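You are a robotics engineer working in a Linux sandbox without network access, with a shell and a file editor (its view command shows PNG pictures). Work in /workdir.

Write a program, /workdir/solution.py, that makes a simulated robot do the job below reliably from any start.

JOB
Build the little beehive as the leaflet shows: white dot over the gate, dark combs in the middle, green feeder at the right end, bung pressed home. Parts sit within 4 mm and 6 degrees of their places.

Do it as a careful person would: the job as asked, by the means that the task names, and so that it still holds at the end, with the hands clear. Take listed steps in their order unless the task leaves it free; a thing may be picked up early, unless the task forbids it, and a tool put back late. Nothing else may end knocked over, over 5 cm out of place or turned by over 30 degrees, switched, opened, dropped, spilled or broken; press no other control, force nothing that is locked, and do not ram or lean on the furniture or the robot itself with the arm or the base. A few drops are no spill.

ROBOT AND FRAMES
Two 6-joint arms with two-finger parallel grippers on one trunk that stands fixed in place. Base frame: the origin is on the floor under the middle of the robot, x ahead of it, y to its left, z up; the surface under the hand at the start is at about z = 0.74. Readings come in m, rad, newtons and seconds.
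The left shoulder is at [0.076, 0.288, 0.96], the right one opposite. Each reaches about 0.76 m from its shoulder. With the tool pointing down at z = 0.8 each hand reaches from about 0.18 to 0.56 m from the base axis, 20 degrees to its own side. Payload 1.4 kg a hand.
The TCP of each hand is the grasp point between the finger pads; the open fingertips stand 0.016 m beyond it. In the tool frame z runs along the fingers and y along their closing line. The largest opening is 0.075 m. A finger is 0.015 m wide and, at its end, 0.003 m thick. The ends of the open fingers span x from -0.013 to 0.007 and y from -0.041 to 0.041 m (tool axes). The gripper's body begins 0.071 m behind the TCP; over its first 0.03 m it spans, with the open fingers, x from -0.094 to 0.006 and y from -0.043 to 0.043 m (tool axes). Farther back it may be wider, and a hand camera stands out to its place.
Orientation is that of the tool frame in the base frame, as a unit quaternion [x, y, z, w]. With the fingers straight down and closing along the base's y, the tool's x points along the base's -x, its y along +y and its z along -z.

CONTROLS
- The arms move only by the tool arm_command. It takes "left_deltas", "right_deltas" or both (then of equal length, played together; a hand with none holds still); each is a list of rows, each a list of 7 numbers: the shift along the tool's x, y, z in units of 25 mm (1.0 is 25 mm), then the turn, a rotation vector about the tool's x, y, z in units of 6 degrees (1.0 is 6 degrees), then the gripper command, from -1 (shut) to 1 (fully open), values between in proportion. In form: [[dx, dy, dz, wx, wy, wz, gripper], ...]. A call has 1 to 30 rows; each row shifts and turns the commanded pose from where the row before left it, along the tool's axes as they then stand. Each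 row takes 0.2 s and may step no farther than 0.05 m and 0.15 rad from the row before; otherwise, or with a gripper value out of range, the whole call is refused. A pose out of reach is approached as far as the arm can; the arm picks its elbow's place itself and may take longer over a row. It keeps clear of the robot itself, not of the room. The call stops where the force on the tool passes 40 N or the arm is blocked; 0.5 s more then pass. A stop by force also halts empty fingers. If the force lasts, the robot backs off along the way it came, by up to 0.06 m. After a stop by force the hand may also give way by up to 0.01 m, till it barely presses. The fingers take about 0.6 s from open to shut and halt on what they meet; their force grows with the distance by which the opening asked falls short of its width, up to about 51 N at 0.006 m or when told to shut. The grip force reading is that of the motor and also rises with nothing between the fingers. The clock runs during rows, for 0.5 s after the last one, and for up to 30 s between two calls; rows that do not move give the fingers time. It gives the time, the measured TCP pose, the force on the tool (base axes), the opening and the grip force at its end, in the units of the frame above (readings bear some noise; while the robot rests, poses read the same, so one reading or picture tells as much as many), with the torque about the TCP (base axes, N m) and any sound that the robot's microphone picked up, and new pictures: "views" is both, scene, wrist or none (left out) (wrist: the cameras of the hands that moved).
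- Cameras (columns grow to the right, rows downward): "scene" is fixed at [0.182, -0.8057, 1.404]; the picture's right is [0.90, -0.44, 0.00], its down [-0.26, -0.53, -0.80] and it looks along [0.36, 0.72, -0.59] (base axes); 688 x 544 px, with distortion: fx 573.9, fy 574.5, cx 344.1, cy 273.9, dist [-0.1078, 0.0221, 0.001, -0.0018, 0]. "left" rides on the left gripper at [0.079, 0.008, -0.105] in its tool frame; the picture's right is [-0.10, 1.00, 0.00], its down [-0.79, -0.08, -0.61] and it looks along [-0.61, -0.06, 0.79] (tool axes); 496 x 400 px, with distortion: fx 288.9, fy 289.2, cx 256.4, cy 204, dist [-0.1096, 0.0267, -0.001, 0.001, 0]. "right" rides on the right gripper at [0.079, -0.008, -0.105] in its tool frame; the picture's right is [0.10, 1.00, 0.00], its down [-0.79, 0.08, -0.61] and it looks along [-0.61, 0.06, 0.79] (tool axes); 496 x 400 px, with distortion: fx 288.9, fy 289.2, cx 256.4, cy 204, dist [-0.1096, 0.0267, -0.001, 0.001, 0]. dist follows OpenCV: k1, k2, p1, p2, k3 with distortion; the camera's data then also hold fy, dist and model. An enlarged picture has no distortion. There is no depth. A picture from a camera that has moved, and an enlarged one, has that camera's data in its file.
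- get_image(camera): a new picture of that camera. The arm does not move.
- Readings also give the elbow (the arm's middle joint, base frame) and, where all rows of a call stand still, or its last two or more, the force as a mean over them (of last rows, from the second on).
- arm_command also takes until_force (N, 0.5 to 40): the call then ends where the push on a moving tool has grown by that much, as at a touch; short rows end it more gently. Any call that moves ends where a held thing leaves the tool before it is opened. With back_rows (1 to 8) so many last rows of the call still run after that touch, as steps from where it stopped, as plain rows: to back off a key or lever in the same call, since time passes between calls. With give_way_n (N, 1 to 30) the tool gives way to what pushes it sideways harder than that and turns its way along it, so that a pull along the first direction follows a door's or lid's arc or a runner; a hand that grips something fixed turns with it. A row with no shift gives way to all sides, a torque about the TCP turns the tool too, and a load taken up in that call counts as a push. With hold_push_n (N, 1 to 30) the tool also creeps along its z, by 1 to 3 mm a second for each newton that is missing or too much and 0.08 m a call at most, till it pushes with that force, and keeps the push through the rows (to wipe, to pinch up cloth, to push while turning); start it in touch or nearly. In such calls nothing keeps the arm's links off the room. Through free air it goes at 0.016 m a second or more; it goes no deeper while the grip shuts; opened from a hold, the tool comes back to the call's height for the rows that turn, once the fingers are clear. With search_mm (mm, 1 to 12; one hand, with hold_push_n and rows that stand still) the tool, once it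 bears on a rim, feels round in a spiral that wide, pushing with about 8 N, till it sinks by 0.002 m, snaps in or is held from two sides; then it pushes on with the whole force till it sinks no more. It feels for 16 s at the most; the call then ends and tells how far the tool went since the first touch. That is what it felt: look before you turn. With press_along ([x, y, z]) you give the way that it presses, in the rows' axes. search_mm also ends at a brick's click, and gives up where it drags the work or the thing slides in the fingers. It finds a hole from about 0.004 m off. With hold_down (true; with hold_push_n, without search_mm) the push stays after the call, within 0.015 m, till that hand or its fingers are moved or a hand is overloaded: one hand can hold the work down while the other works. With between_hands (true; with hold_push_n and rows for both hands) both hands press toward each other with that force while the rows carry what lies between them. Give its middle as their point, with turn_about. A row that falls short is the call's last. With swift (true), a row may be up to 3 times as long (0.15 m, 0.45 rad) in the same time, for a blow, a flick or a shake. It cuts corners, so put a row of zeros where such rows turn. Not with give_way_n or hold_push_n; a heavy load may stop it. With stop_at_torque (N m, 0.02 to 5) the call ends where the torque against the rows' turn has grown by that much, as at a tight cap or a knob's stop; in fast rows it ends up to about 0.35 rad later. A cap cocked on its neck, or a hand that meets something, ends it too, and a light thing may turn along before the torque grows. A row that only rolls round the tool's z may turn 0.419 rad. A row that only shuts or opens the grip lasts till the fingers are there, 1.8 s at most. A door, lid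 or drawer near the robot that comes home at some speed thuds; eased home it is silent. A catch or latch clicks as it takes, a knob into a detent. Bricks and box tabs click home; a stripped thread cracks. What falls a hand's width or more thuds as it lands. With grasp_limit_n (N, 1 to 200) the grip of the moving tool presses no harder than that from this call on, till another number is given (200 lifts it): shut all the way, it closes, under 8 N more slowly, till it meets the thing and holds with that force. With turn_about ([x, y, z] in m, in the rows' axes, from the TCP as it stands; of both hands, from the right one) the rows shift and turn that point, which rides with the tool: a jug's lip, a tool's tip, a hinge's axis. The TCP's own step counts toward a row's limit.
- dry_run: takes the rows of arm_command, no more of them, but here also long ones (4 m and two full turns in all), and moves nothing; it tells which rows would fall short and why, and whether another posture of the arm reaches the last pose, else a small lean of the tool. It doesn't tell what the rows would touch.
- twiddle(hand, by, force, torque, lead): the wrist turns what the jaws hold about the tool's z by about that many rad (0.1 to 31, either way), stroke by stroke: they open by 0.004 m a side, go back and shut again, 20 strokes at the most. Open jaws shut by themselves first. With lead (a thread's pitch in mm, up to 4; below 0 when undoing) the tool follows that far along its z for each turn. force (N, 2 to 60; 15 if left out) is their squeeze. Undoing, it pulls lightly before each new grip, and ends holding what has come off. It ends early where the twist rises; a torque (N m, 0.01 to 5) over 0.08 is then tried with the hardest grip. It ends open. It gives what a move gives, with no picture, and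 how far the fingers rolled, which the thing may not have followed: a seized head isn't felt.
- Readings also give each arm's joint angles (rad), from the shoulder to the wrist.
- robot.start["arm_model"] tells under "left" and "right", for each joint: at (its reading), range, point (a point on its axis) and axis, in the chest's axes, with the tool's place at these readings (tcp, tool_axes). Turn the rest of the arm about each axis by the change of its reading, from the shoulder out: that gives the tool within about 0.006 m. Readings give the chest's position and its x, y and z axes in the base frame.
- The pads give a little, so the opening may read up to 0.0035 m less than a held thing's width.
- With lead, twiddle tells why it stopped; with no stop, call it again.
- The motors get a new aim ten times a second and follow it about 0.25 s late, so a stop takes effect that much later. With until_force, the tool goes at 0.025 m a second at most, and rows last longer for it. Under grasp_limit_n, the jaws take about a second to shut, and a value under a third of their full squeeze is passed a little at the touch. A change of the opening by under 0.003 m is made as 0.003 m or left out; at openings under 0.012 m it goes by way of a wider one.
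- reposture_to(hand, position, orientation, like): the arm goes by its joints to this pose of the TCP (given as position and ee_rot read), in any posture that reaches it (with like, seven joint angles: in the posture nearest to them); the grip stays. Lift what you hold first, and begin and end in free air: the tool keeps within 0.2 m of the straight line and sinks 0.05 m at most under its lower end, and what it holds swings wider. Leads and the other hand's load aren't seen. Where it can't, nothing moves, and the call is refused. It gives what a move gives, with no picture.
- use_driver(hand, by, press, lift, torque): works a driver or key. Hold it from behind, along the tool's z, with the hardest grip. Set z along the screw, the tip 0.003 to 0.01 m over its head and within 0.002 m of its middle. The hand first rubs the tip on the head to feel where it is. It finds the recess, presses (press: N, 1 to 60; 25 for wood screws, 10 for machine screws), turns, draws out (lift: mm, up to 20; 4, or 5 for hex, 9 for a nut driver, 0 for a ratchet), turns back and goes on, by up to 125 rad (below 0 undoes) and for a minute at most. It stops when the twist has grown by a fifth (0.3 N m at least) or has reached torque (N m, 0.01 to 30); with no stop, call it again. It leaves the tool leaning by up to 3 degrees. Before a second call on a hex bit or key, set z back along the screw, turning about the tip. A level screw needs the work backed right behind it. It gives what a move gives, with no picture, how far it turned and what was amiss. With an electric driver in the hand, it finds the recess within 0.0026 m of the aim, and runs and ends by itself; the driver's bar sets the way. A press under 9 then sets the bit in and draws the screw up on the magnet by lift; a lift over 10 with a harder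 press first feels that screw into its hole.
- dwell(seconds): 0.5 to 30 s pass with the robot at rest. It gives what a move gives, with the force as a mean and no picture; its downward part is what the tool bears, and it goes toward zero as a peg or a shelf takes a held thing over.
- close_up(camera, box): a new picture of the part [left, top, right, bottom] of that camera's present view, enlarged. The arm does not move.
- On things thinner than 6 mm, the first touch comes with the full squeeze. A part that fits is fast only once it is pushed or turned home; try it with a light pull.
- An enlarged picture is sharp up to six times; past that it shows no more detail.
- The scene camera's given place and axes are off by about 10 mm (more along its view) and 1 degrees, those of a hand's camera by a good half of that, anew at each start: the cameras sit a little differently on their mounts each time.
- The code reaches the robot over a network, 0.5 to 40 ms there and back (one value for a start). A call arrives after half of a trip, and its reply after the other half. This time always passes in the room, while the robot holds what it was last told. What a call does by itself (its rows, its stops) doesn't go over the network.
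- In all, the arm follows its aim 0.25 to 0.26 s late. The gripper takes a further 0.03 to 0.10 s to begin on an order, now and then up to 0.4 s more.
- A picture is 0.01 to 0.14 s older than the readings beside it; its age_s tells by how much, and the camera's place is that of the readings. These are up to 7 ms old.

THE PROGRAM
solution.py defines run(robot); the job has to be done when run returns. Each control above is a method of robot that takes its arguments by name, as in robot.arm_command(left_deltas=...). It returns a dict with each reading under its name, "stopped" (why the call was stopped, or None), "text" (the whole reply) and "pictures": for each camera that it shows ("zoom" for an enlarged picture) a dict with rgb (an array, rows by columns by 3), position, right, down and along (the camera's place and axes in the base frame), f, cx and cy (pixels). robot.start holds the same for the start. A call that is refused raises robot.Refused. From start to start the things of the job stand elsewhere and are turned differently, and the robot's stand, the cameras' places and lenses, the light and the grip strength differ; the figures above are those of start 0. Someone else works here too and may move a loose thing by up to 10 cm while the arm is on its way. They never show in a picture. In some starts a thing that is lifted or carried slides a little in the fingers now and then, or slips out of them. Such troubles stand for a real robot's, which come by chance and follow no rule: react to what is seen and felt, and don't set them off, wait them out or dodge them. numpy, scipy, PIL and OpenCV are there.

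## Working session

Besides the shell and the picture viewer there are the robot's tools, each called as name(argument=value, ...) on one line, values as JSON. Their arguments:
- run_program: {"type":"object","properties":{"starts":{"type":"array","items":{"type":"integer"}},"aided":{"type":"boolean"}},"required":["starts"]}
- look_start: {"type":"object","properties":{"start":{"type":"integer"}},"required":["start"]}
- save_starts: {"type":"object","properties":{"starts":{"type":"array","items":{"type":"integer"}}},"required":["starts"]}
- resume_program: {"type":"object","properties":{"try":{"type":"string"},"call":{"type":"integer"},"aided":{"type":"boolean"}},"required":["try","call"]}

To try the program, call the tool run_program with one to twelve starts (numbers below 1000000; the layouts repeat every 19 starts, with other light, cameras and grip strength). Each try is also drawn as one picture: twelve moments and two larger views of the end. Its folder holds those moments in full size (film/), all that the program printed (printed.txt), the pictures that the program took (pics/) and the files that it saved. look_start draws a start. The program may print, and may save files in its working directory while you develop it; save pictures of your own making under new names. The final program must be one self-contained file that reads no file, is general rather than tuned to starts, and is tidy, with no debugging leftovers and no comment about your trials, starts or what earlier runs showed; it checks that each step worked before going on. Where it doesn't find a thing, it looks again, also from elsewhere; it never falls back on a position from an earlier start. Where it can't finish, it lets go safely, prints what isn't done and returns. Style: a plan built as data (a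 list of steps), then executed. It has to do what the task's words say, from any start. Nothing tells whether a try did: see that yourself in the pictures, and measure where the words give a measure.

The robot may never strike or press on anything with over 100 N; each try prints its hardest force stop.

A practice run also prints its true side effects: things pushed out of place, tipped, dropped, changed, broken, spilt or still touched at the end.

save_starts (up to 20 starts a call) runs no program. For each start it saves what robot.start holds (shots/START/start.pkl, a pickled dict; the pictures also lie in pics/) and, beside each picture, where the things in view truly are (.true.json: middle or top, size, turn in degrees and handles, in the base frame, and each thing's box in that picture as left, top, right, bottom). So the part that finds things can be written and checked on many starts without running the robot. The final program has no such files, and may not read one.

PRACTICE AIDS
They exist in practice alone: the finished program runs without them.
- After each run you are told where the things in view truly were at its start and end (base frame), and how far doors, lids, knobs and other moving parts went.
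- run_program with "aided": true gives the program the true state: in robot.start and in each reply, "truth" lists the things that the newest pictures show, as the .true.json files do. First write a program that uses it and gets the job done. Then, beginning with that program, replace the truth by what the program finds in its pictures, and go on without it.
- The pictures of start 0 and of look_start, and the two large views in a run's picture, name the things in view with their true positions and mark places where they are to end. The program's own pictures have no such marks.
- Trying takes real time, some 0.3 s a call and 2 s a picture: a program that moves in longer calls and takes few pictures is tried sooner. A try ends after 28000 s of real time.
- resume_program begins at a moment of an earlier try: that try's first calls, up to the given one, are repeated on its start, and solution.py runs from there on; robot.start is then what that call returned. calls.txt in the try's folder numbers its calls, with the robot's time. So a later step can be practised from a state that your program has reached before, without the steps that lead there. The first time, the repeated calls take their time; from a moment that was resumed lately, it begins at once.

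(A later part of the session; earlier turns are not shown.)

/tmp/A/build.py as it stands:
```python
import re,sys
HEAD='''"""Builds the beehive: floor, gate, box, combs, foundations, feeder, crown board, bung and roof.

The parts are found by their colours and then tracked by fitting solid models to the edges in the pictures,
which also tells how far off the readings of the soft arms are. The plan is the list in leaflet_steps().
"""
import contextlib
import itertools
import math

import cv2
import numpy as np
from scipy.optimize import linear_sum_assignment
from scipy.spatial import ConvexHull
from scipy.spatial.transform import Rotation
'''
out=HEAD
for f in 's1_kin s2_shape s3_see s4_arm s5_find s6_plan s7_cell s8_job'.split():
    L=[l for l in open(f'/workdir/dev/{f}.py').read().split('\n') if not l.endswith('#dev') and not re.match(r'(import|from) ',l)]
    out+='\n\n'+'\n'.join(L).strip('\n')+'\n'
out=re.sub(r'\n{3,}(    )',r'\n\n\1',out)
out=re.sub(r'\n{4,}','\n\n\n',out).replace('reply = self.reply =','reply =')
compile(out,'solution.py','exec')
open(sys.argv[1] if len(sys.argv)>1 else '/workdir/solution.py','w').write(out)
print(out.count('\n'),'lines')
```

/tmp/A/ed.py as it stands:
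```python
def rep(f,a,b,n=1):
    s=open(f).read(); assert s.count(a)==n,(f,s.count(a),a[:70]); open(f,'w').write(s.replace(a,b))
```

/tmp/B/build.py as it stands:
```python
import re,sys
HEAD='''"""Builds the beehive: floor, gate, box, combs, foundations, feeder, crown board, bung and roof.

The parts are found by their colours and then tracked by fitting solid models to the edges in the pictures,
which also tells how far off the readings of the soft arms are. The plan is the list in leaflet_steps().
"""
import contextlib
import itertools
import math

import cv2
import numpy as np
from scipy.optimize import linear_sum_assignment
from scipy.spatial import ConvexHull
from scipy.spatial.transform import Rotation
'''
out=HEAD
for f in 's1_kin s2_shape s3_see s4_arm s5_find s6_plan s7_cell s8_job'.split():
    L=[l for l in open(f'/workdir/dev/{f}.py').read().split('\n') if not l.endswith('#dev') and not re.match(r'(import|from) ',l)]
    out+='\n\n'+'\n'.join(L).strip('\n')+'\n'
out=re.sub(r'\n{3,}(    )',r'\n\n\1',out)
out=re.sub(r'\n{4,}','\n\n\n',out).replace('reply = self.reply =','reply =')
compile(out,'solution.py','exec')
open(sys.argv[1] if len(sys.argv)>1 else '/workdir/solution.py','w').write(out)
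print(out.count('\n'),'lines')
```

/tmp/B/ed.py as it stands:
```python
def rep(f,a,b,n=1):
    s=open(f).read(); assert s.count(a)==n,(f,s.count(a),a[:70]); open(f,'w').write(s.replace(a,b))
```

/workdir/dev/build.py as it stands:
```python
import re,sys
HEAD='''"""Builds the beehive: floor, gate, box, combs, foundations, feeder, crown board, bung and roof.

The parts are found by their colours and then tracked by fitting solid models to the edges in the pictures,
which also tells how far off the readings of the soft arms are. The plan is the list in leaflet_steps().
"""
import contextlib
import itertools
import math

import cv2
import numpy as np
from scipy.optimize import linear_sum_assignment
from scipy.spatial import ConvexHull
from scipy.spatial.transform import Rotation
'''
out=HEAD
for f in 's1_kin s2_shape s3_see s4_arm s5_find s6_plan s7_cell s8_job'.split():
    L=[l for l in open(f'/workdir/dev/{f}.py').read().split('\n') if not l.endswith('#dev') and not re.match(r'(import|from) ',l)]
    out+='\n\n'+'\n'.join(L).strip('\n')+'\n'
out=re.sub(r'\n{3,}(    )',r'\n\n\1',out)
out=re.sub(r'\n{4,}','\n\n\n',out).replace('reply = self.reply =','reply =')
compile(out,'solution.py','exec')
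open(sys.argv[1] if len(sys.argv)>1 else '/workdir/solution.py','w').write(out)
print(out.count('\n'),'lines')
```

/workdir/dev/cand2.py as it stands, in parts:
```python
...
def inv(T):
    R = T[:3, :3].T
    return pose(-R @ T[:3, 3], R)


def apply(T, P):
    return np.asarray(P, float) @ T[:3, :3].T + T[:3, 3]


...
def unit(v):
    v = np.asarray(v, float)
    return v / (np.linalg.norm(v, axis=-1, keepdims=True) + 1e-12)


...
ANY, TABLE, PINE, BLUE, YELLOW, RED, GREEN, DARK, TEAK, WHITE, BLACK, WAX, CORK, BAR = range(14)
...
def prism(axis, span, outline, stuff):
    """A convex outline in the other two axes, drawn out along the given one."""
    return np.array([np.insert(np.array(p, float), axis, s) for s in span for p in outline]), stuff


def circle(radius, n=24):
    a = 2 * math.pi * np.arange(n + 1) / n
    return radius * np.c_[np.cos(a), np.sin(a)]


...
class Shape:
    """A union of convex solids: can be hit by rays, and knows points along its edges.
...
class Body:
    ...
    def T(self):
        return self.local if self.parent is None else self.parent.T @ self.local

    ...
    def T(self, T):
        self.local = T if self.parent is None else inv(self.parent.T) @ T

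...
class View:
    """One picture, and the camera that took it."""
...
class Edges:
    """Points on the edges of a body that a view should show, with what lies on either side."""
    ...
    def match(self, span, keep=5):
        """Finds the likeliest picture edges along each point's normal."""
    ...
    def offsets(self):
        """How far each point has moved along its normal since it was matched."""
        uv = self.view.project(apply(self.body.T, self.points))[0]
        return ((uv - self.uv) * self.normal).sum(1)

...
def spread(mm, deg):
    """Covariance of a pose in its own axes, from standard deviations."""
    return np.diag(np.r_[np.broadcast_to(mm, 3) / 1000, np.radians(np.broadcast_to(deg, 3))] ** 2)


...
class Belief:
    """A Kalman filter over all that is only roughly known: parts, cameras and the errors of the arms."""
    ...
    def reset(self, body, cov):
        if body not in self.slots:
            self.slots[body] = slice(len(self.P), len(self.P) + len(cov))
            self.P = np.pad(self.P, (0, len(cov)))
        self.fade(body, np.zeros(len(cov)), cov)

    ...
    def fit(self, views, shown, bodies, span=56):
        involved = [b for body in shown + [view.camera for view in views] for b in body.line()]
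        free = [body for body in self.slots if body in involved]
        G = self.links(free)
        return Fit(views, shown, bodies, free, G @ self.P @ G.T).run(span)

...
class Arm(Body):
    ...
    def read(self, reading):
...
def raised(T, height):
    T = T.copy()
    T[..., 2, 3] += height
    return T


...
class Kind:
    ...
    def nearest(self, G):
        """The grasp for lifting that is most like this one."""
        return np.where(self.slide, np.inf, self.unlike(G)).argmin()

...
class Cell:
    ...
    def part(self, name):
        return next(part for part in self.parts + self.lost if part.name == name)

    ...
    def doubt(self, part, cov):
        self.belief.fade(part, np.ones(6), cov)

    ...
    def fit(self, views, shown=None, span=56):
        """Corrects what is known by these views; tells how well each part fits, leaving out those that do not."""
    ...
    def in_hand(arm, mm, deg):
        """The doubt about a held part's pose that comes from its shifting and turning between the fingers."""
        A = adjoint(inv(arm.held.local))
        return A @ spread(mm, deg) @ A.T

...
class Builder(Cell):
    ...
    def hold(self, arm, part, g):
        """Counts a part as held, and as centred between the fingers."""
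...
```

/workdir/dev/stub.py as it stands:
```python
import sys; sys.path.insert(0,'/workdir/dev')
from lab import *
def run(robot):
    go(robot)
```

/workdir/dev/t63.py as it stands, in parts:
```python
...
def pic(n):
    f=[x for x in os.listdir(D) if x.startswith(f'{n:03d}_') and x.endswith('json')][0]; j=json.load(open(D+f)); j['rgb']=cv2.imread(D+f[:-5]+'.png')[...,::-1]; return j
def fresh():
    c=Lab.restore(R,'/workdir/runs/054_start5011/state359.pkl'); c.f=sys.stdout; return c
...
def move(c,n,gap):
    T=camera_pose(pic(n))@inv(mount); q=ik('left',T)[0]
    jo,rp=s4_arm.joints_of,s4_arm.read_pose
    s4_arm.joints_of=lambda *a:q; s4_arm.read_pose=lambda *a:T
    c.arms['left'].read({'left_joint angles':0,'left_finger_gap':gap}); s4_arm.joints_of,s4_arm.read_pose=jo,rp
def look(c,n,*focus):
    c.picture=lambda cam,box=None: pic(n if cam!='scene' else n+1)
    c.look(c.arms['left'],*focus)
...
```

View /tmp/s.png

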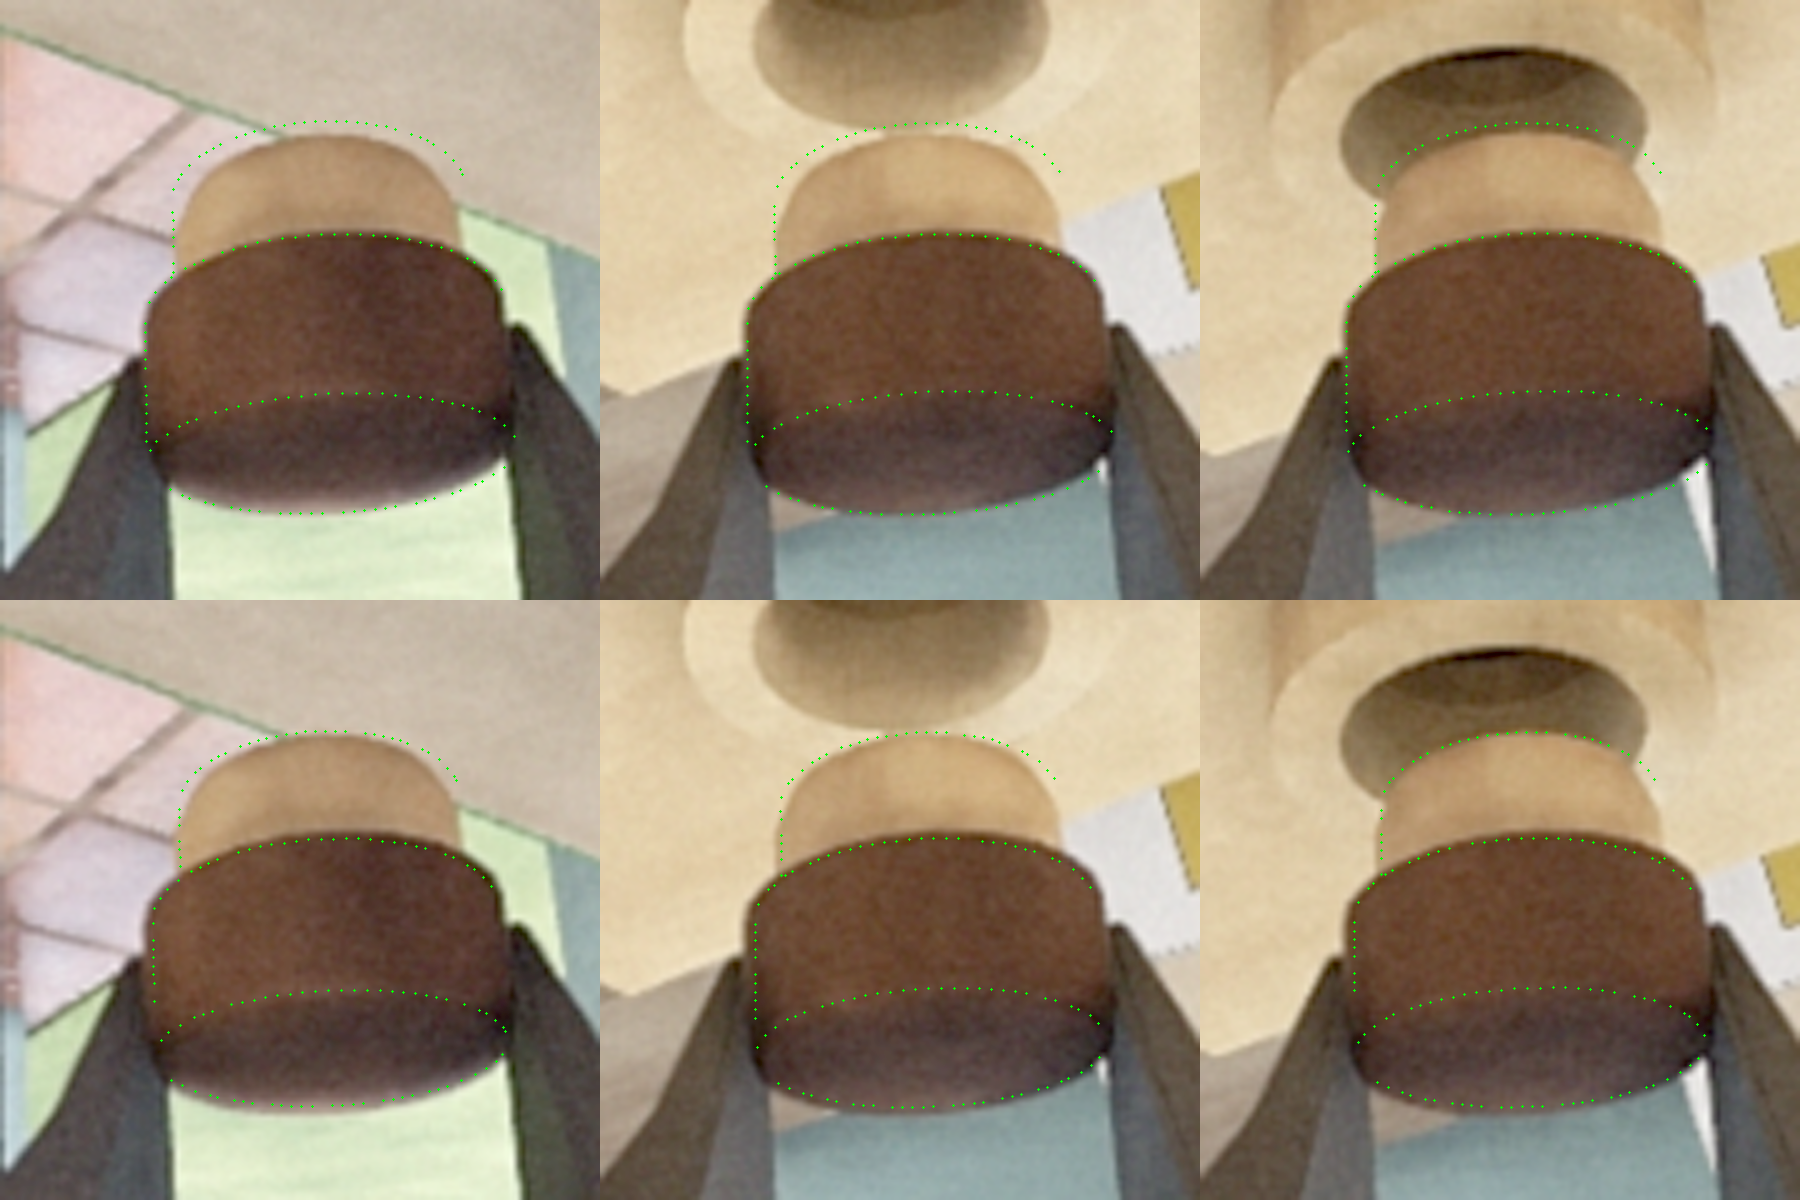

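```bash
cd /workdir/dev; sed -n 1,175p s2_shape.py
```

```text
from s1_kin import *  #dev
from scipy.spatial import ConvexHull

# ---------------------------------------------------------------- solid models (mm)

TABLE_Z = 0.74
RACK_SLOTS = 41 * (np.arange(6) - 2.5)
ANY, TABLE, PINE, BLUE, YELLOW, RED, GREEN, DARK, TEAK, WHITE, BLACK, WAX, CORK, BAR = range(14)


def block(x, y, z, stuff):
    return np.array([[i, j, k] for i in x for j in y for k in z], float), stuff


def prism(axis, span, outline, stuff):
    """A convex outline in the other two axes, drawn out along the given one."""
    return np.array([np.insert(np.array(p, float), axis, s) for s in span for p in outline]), stuff


def circle(radius, n=24):
    a = 2 * math.pi * np.arange(n + 1) / n
    return radius * np.c_[np.cos(a), np.sin(a)]


def mirrored(solids, axis):
    flip = np.where(np.arange(3) == axis, -1.0, 1.0)
    return solids + [(v * flip, stuff) for v, stuff in solids]


class Shape:
    """A union of convex solids: can be hit by rays, and knows points along its edges.

    A solid is its corners with one material, or with one for the faces across each axis.
    """

    def __init__(self, solids, spacing=0.0015):
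        self.verts = np.vstack([v for v, _ in solids]) / 1000
        planes, owner, edges, first = [], [], [], 0
        for index, (v, _) in enumerate(solids):
            v = v / 1000
            faces = ConvexHull(v).equations
            faces = faces[np.unique(np.round(faces, 5) + 0.0, axis=0, return_index=True)[1]]
            on = np.abs(v @ faces[:, :3].T + faces[:, 3]) < 1e-7
            for i, j in zip(*np.nonzero(np.triu(on.astype(int) @ on.T.astype(int), 1) >= 2)):
                a, b = np.nonzero(on[i] & on[j])[0][:2]
                edges.append((first + i, first + j, len(owner) + a, len(owner) + b))
            planes.append(faces)
            owner += [index] * len(faces)
            first += len(v)
        self.planes, self.owner = np.vstack(planes), np.array(owner)
        self.starts = np.nonzero(np.diff(self.owner, prepend=-1))[0]
        self.stuff = np.array([np.broadcast_to(stuff, 3) for _, stuff in solids])[self.owner, np.abs(self.planes[:, :3]).argmax(1)]
        self.lo, self.hi = self.verts.min(0), self.verts.max(0)
        self.centre, self.radius = (self.lo + self.hi) / 2, np.linalg.norm(self.hi - self.lo) / 2
        self.corners = block(*zip(self.lo, self.hi), ANY)[0]
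        self.edges = np.array(edges)
        start = self.verts[self.edges[:, 0]]
        along = self.verts[self.edges[:, 1]] - start
        count = np.maximum(1, (np.linalg.norm(along, axis=1) / spacing).astype(int))
        edge = np.repeat(np.arange(len(edges)), count)
        part = np.concatenate([(np.arange(n) + 0.5) / n for n in count])
        points = start[edge] + part[:, None] * along[edge]
        normals = self.planes[self.edges[edge, 2:], :3]
        keep = self.depth(points + 5e-5 * normals.sum(1)) > 0
        self.edge, self.part, self.points = edge[keep], part[keep], points[keep]
        self.normals, self.tangent = normals[keep], unit(along)[self.edge]
        turn = np.abs(unit(along) @ unit(along).T)
        ends = self.verts[self.edges[:, :2]]
        joined = np.linalg.norm(ends[:, None, :, None] - ends[:, None], axis=-1) < 1e-6
        curved = (joined.any((2, 3)) & (turn > 0.93) & (turn < 0.995)).any(1)
        self.to_end = (np.minimum(part, 1 - part) * np.linalg.norm(along, axis=1)[edge] + curved[edge])[keep]
        self.spacing = spacing

    def depth(self, P):
        """Roughly the distance of points from the shape; negative inside."""
        d = P @ self.planes[:, :3].T + self.planes[:, 3]
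        return np.maximum.reduceat(d, self.starts, axis=1).min(1)

    def hit(self, origin, rays):
        """Distance along each ray and the index of the face that it meets first."""
        a = (self.planes[:, :3] @ origin + self.planes[:, 3]).astype(np.float32)
        b = (rays @ self.planes[:, :3].T).astype(np.float32)
        t = -a / np.where(np.abs(b) < 1e-9, 1e-9, b)
        entering = np.where(b <= -1e-9, t, -9.0)
        enter = np.maximum.reduceat(entering, self.starts, axis=1)
        leave = np.minimum.reduceat(np.where(b > -1e-9, t, 9.0), self.starts, axis=1)
        enter[(enter > leave) | (enter < 0)] = np.inf
        solid = enter.argmin(1)
        face = np.where(self.owner == solid[:, None], entering, -99.0).argmax(1)
        return enter[np.arange(len(rays)), solid], face


def floor_shape():
    side = prism(1, (-33, 67), [(119.4, 16), (130.2, 16), (130.2, 28), (122.4, 28), (119.4, 23)], PINE)
    back = prism(0, (-90, 90), [(91.3, 16), (102, 16), (102, 28), (94.3, 28), (91.3, 23)], PINE)
    post = [block((36.2, 43.6), (-78.5, -57.5), (16, 36), PINE)]
    for s in (-1, 1):
        cheek = [(4.7, 16), (10.5, 16), (10.5, 36), (6.2, 36), (4.7, 34)]
        post.append(prism(0, (24.2, 36.2), [(-68 + s * y, z) for y, z in cheek], PINE))
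    return Shape([block((-131, 131), (-103, 103), (0, 16), PINE), back] + mirrored([side] + post, 0))


def box_shape():
    walls = [block((-104, 104), (67, 73), (0, 110), BLUE), block((-104, 104), (-73, -67), (10, 110), BLUE)]
    walls += mirrored([block((104, 118), (-73, 73), (0, 110), BLUE), block((24.5, 104), (-73, -67), (0, 10), BLUE)], 0)
    teeth = [prism(1, (59, 67), [(x - 7.4, 97), (x + 7.4, 97), (x + 7.4, 107), (x + 4.5, 110), (x - 4.5, 110),
                                 (x - 7.4, 107)], PINE) for x in range(-68, 69, 34)]
    teeth += mirrored([prism(1, (59, 67), [(94.6, 97), (104, 97), (104, 110), (97.5, 110), (94.6, 107)], PINE)], 0)
    ledges = [block((-104, 104), (59, 67), (0, 97), PINE), block((-104, 104), (-67, -59), (10, 97), PINE)]
    dot = prism(1, (-73.3, -72), circle(20.3)[:-1] + [0, 65.4], WHITE)
    return Shape(walls + ledges + mirrored(teeth, 1) + [dot])


def frame_shape(wood, half):
    bars = [block((-9, 9), (-66, 66), (85, 97), wood), block((-7, 7), (-48, 48), (0, 6), wood)]
    return Shape(bars + mirrored([block((-7, 7), (48, 55), (0, 85), wood)], 1)
                 + [block((-half, half), (-48, 48), (6, 85), (WAX, wood, wood))])


def any_frame_shape():
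    return Shape([block((-9, 9), (-66, 66), (85, 97), BAR), block((-7, 7), (-55, 55), (0, 85), ANY)])


def feeder_shape():
    trough = prism(2, (1.5, 70.5), circle(3.5, 16)[:5] + (7.5, 51.5), GREEN)[0]
    trough = np.vstack([trough * (i, j, 1) for i in (-1, 1) for j in (-1, 1)])
    return Shape([block((-9, 9), (-66, 66), (85, 97), GREEN), (trough, GREEN)]
                 + mirrored([block((-6.8, 6.8), (48, 55), (70.5, 85), GREEN)], 1))


def crown_shape():
    outer, inner = circle(26.2), circle(18)
    collar = [prism(2, (8, 24), [outer[k], outer[k + 1], inner[k + 1], inner[k]], PINE) for k in range(24)]
    return Shape([block((-118, 118), (-73, 73), (0, 8), PINE), prism(2, (7, 8.1), inner[:-1], ANY)] + collar)


def roof_shape():
    return Shape([block((-130.3, 130.3), (-85.3, 85.3), (0.2, 64.8), YELLOW), block((-48.7, 48.7), (-10.2, 10.2), (64, 89.7), DARK)])


def bung_shape():
    return Shape([prism(2, (0, 14), circle(16)[:-1], CORK), prism(2, (14, 30), circle(19)[:-1], DARK)], 0.001)


def gate_shape():
    return Shape([block((-35, 35), (-4, 4), (10, 38), RED)] + mirrored([block((12, 35), (-4, 4), (0, 10), RED)], 0), 0.001)


def holder_shape():
    return Shape([block((-40, 40), (-22, 22), (0, 6), TEAK)] + mirrored([block((-40, 40), (5.5, 22), (6, 16), TEAK)], 1))


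def rack_shape():
    rail = [block((-125, 125), (58.5, 70), (70, 94), TEAK)]
    rail += [block((max(x - 10, -125), min(x + 10, 125)), (58.5, 70), (94, 98), TEAK) for x in range(-123, 124, 41)]
    return Shape(mirrored([block((125, 133), (-70, 70), (0, 96), TEAK)], 0) + mirrored(rail, 1))


def finger_shape(sign):
    cuts = [(16, -5.2, 6.9, 0, 2.8), (-12.3, -25.9, 8.3, 0, 6.6), (-49.7, -64.5, 8.9, 3.7, 21.6), (-66, -80, 9, 4.5, 23)]
    rings = [block((x0, x1), (sign * y0, sign * y1), (z,), BLACK)[0] for z, x0, x1, y0, y1 in cuts]
    shape = Shape([(np.vstack(rings[k:k + 2]), BLACK) for k in range(3)], 0.001)
    shape.to_end[shape.points[:, 2] < -0.056] = 0.0  # the roots of the two fingers differ, so their edges are not sought
    return shape


def palm_shape():
    """The gripper's body and motor."""
    motor = prism(2, (-200, -90), circle(31, 8)[:-1] + [-44, 0], BLACK)
    return Shape([block((-94, 6), (-43, 43), (-92, -64), BLACK), block((-100, -72), (-22, 22), (-118, -92), BLACK), motor], 0.012)


def camera_shape(mount, lens):
    """A hand camera's housing and stalk in the axes of its lens, from both poses on the hand."""
    cube = apply(mount, block((-12.5, 12.5), (-12.5, 12.5), (-27, -1), BLACK)[0] / 1000) * 1000
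```

```bash
cd /workdir/dev; export OMP_NUM_THREADS=1 OPENBLAS_NUM_THREADS=1; cat > t65.py <<'E'
from t63 import *
def mk(r0,z1,r1=16,zh=14,rh=19):
    stem=np.vstack([prism(2,(0,),circle(r0)[:-1],CORK)[0],prism(2,(z1,zh),circle(r1)[:-1],CORK)[0]])
    return Shape([(stem,CORK),prism(2,(zh,30),circle(rh)[:-1],DARK)],.001)
c=fresh(); c.f=open('/dev/null','w'); arm=c.arms['left']; b,k=c.part('bung'),c.part('crown board')
c.doubt(k,spread(2,.5)); move(c,390,.06); look(c,390,k,c.part('box'))
move(c,397,.058); look(c,397,b); onT=(b.T.copy(),arm.camera.T.copy())
g=b.kind.nearest(inv(b.T)@raised(arm.T,-.04)); move(c,403,.036); b.T=arm.T@inv(b.kind.G[g]); c.hold(arm,b,g); look(c,403,b); good=b.local.copy()
V=[View(pic(n),arm.camera) for n in (403,407,411,449)]; ray=unit(apply(good,b.shape.centre)-arm.camera.local[:3,3])
res=[]
for r1 in (15.5,16,16.5):
  for r0 in (12,12.5,13,13.5,14):
    for z1 in (4,5,6,7,8,10):
        b.shape=mk(r0,z1,r1); b.local=good; s=Belief(); s.reset(b,c.in_hand(arm,(4,1,4),3)); F=s.fit(V,[b],[b]+arm.fingers)
        e=0;n=0
        for E in F.edges:
            m=E.place-E.offsets()[:,None]; e+=(np.minimum(1,2*E.score)*np.exp(-.5*(m/.5)**2)).max(1).sum(); n+=E.count
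        res.append((e/n,r1,r0,z1,(apply(b.local,b.shape.centre)-apply(good,b.shape.centre))@ray*1e3))
res.sort(reverse=True)
for r in res[:12]: print(np.round(r,3).tolist())
_,r1,r0,z1,_=res[0]; b.shape=mk(r0,z1,r1); b.local=good; s=Belief(); s.reset(b,c.in_hand(arm,(4,1,4),3)); F=s.fit(V,[b],[b]+arm.fingers); tiles=[]
for v in V[:3]:
    e=Edges(v,b,[b]+arm.fingers,2.0); im=cv2.resize(v.rgb[100:220,200:320],None,fx=5,fy=5,interpolation=cv2.INTER_CUBIC); im=(255*(im/255.)**.6).astype('uint8')
    for u in e.uv: cv2.circle(im,(int((u[0]-200+.5)*5),int((u[1]-100+.5)*5)),1,(0,255,0),-1)
    tiles.append(im[...,::-1])
cv2.imwrite('/tmp/s.png',np.hstack(tiles))
E
python3 t65.py 2>&1 | cut -c1-220
```

```text
[0.561, 15.5, 13.0, 6.0, -0.568]
[0.551, 15.5, 13.5, 5.0, 0.064]
[0.546, 15.5, 13.5, 7.0, -0.792]
[0.545, 16.0, 13.0, 7.0, -0.404]
[0.545, 16.0, 13.5, 7.0, 0.263]
[0.545, 15.5, 13.0, 7.0, -1.174]
[0.545, 15.5, 14.0, 4.0, 0.586]
[0.543, 16.5, 13.0, 8.0, -0.464]
[0.537, 16.0, 13.5, 6.0, 0.224]
[0.533, 16.0, 13.5, 8.0, 0.094]
[0.532, 16.0, 13.5, 10.0, -0.324]
[0.532, 16.5, 13.5, 10.0, 0.125]
```

View /tmp/s.png

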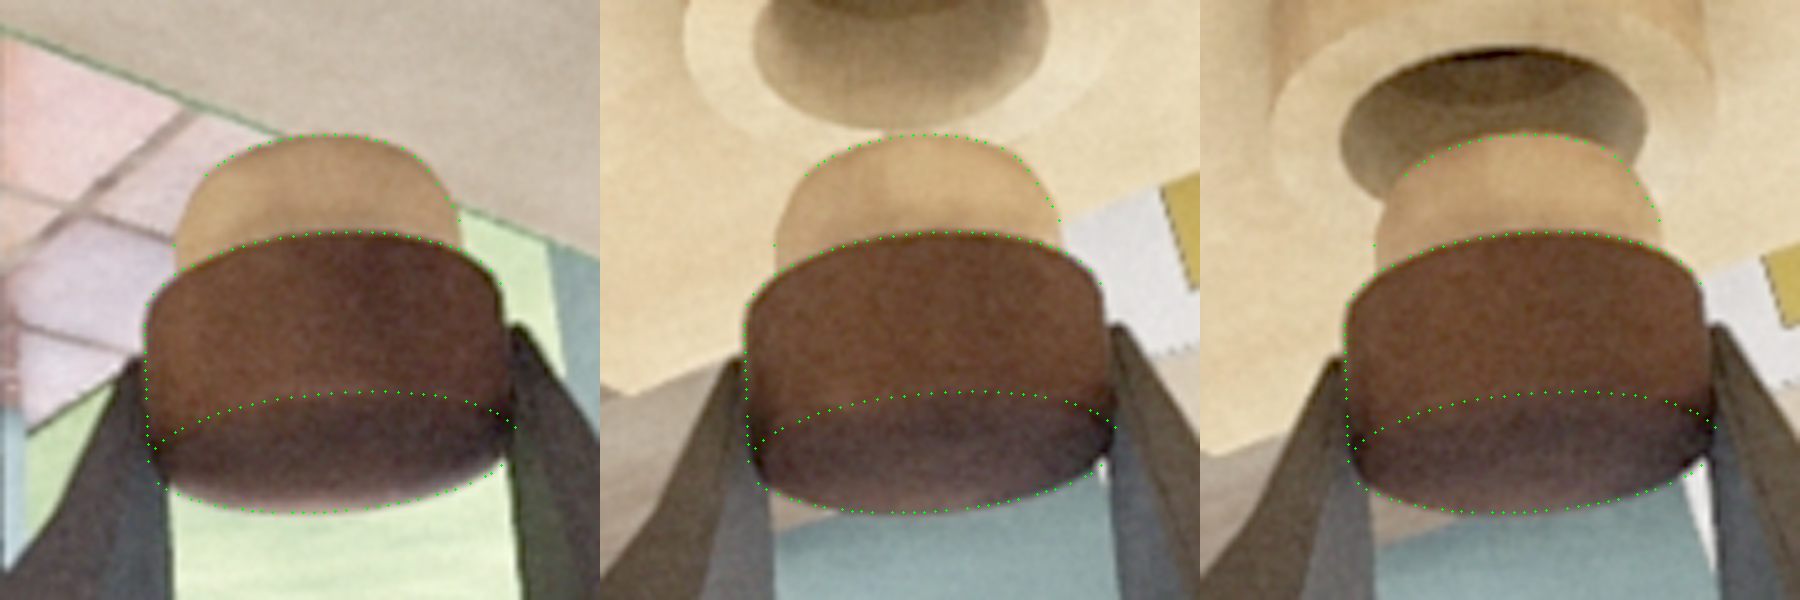

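```bash
cd /workdir/dev; export OMP_NUM_THREADS=1 OPENBLAS_NUM_THREADS=1; python3 - <<'E'
from ed import rep
rep('s2_shape.py','''    return Shape([prism(2, (0, 14), circle(16)[:-1], CORK), prism(2, (14, 30), circle(19)[:-1], DARK)], 0.001)
''','''    stem = np.vstack([prism(2, heights, circle(radius)[:-1], CORK)[0] for heights, radius in (((0,), 13.2), ((6.5, 14), 15.8))])
    return Shape([(stem, CORK), prism(2, (14, 30), circle(19)[:-1], DARK)], 0.001)
''')
E
python3 t64.py 2>&1 | cut -c1-40 | paste - - - ; python3 t63.py | grep rel | cut -c1-60; cd ../runs; for d in 0[345]*; do [ -f $d/log.txt ] && grep -aH "MISHAP" $d/log.txt | sed 's/\/log.txt:\[[0-9 s]*\] MISHAP//' ; done | cut -c1-80 > /tmp/mis.txt; ls -d 0[345]*/log.txt | wc -l; grep slipped /tmp/mis.txt; cut -d' ' -f2- /tmp/mis.txt | sed 's/[0-9.]\+/N/g' | cut -c1-50| sort | uniq -c | sort -rn | head -30
```

```text
403 ray [-0.5 -0.   0.9]	   tight -10 0.76 33.1 along -4.6 [2.4 3	   tight -5 0.76 33.2 along -2.4 [ 1.4  
   tight 0 0.81 35.9 along 0.2 [-0.1 -0.	   tight 5 0.87 36.2 along 3.3 [-1.7 -2.	   tight 10 0.81 32.0 along 7.5 [-4.1 -6
   tight 15 0.64 24.7 along 13.6 [-5.4 -	   slack -10 0.79 35.1 along 0.0 [ 0.   	   slack -5 0.79 34.1 along 0.2 [-0.  -0
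   slack 0 0.77 33.2 along 0.0 [ 0.3 -0.	   slack 5 0.8 31.5 along 0.6 [-0.2 -0.4	   slack 10 0.83 33.8 along 2.2 [-1.  -2
   slack 15 0.83 32.0 along 1.7 [-0.8 -1	407 ray [-0.5 -0.   0.9]	   tight -10 0.49 21.6 along -7.7 [ 3.6 
   tight -5 0.6 26.2 along -2.5 [ 1.3  1	   tight 0 0.62 28.0 along -0.1 [-0.   0	   tight 5 0.63 25.7 along 3.4 [-1.4 -2.
   tight 10 0.71 27.8 along 9.7 [-4.5 -6	   tight 15 0.7 27.2 along 13.1 [-6.4 -9	   slack -10 0.64 28.7 along -1.0 [ 0.5 
   slack -5 0.63 26.5 along 0.4 [-0.2 -0	   slack 0 0.65 26.5 along 5.6 [-2.2 -2.	   slack 5 0.72 28.9 along 6.4 [-2.4 -4.
   slack 10 0.71 27.0 along 7.7 [-3.2 -4	   slack 15 0.64 25.0 along 9.2 [-3.8 -5	411 ray [-0.5 -0.   0.9]
   tight -10 0.44 18.6 along -8.0 [ 3.9 	   tight -5 0.54 23.4 along -2.4 [ 1.2  	   tight 0 0.59 26.9 along 0.2 [-0.2 -0.
   tight 5 0.55 22.0 along 2.8 [-1.3 -2.	   tight 10 0.57 21.3 along 8.6 [-3.7 -5	   tight 15 0.57 21.8 along 14.3 [ -5.2 
   slack -10 0.61 24.8 along -2.0 [ 1.2 	   slack -5 0.45 16.4 along -6.1 [ 4.   	   slack 0 0.52 19.3 along 2.0 [ 0.4  0.
   slack 5 0.59 24.8 along 3.6 [-1.4 -1.	   slack 10 0.57 20.9 along 7.9 [-3.  -4	   slack 15 0.58 21.7 along 13.2 [-7.  -
407 rel [-5.   3.5 53.4] crown [531.3  35.8 867.7] hand move
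411 rel [-4.2  4.8 39.1] crown [531.3  35.5 867.9] hand move
422 rel [-5.   2.2 34.5] crown [531.3  35.3 868. ] hand move
432 rel [-5.7  5.2 36.7] crown [531.4  35.1 868.2] hand move
441 rel [-3.7  3.  38.1] crown [531.5  34.9 868.3] hand move
449 rel [-6.2  3.2 35.9] crown [531.5  34.7 868.3] hand move
455 rel [-3.7  3.4 38.8] crown [531.6  34.5 868.4] hand move
472 rel [ 1.4  2.3 58.3] crown [531.8  34.4 868.5] hand move
477 rel [-13.8   9.2  43.7] crown [531.8  34.3 868.5] hand m
69
     21 the roof is out of reach
     17 the roof is not where it was
     14 the fingers missed the roof
     14 the fingers did not get to the roof
     12 the gate is out of reach
     11 the comb does not go in
     10 the fingers did not get to the crown board
     10 stopped in row N (right hand): the held thing left
     10 something has been moved
      9 the fingers did not get to the comb
      6 out of reach
      4 the fingers did not get to the floor
      4 the fingers did not get to the box
      4 stopped in row N (left hand): the held thing left 
      2 the roof has to be taken anew
      2 the floor is not where it was
      2 the fingers did not get to the gate
      2 the comb is out of reach
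      2 stopped in row N (right hand): the arm was blocked
      2 stopped in row N (left hand): the arm was blocked 
      1 the roof cannot be brought over its place
      1 the foundation does not go in
      1 the crown board is not where it was
      1 the bung is not where it was
      1 the box is not where it was
      1 no free way
```

```bash
cd /workdir/runs; python3 - <<'E'
import glob,re
for d in sorted(glob.glob('/workdir/runs/0*')):
    try: L=open(d+'/log.txt',errors='ignore').read().split('\n')
    except: continue
    cur=None; last=''
    end=[l for l in L if '] END' in l]
    for l in L:
        m=re.match(r'\[(\d+) (\d+)s \d+\] (\S+) ?(.*)',l)
        if not m: continue
        n,t,tag,rest=m.groups()
        if tag=='ROUTE': cur=rest.split(' (')[0]; route=re.sub(r'\[[^]]*\]|\([^)]*\)| [\d.]+$','',rest.split(') ',1)[1]).strip(); n0=int(n)
        if tag=='MISHAP' and ('held thing' in rest or 'slipped' in rest): print(d[14:],cur,route,'call',n,'+',int(n)-n0,'after',last,'|',end[-1].split('END')[1][:40] if end else '')
        if tag in('gap','aimed','dipped','at','stirred','down','pressed'): last=tag
E
```

```text
016_start39 crown board l25> call 335 + 7 after gap |  []
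016_start42 crown board l45> call 442 + 11 after gap |  ['bung', 'roof']
020_start55 box l45> call 125 + 12 after gap |  []
020_start55 box l62> call 138 + 8 after gap |  []
021_start73 box >l54> call 113 + 5 after gap |  ['comb', 'foundation', 'foundation', 'f
023_start62 crown board l45> call 719 + 10 after gap |  ['box']
023_start62 crown board > call 721 + 2 after gap |  ['box']
023_start64 roof l70~15> call 428 + 12 after gap |  []
023_start66 foundation r62> call 197 + 7 after gap |  []
023_start66 crown board l35> call 339 + 12 after gap |  []
030_start72 comb r54> call 111 + 9 after gap |  ['comb', 'comb', 'foundation', 'foundat
032_start1013 comb r54> call 130 + 10 after gap |  []
033_start2001 roof r45~-40=l70> call 373 + 13 after gap |  []
033_start2003 comb r54> call 131 + 10 after gap |  []
033_start2011 crown board l54> call 459 + 13 after gap |  ['roof']
039_start2111 comb r54> call 389 + 10 after gap |  ['gate']
042_start2111 comb r54> call 130 + 11 after gap |  []
042_start2115 feeder r54> call 288 + 7 after gap |  []
043_start2130 comb r54> call 158 + 10 after gap |  []
045_start2132 crown board l45> call 360 + 14 after gap |  ['crown board', 'bung', 'roof']
045_start2135 box l45> call 93 + 9 after gap |  ['comb', 'foundation', 'foundation', 'f
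045_start2135 comb r70> call 155 + 11 after gap |  ['comb', 'foundation', 'foundation', 'f
046_start2132 crown board l45> call 360 + 14 after gap |  []
049_start2144 roof r70~50> call 813 + 12 after at |  []
```

```bash
cd /workdir/dev; python3 build.py /tmp/sol.py; python3 /tmp/unused.py; cp /tmp/sol.py cand3.py; cp stub.py ../solution.py; df -h /workdir | tail -1
```

```text
2589 lines
unused ['_']
undefined []
long []
/dev/vda        252G   31G   51G  38% /
```

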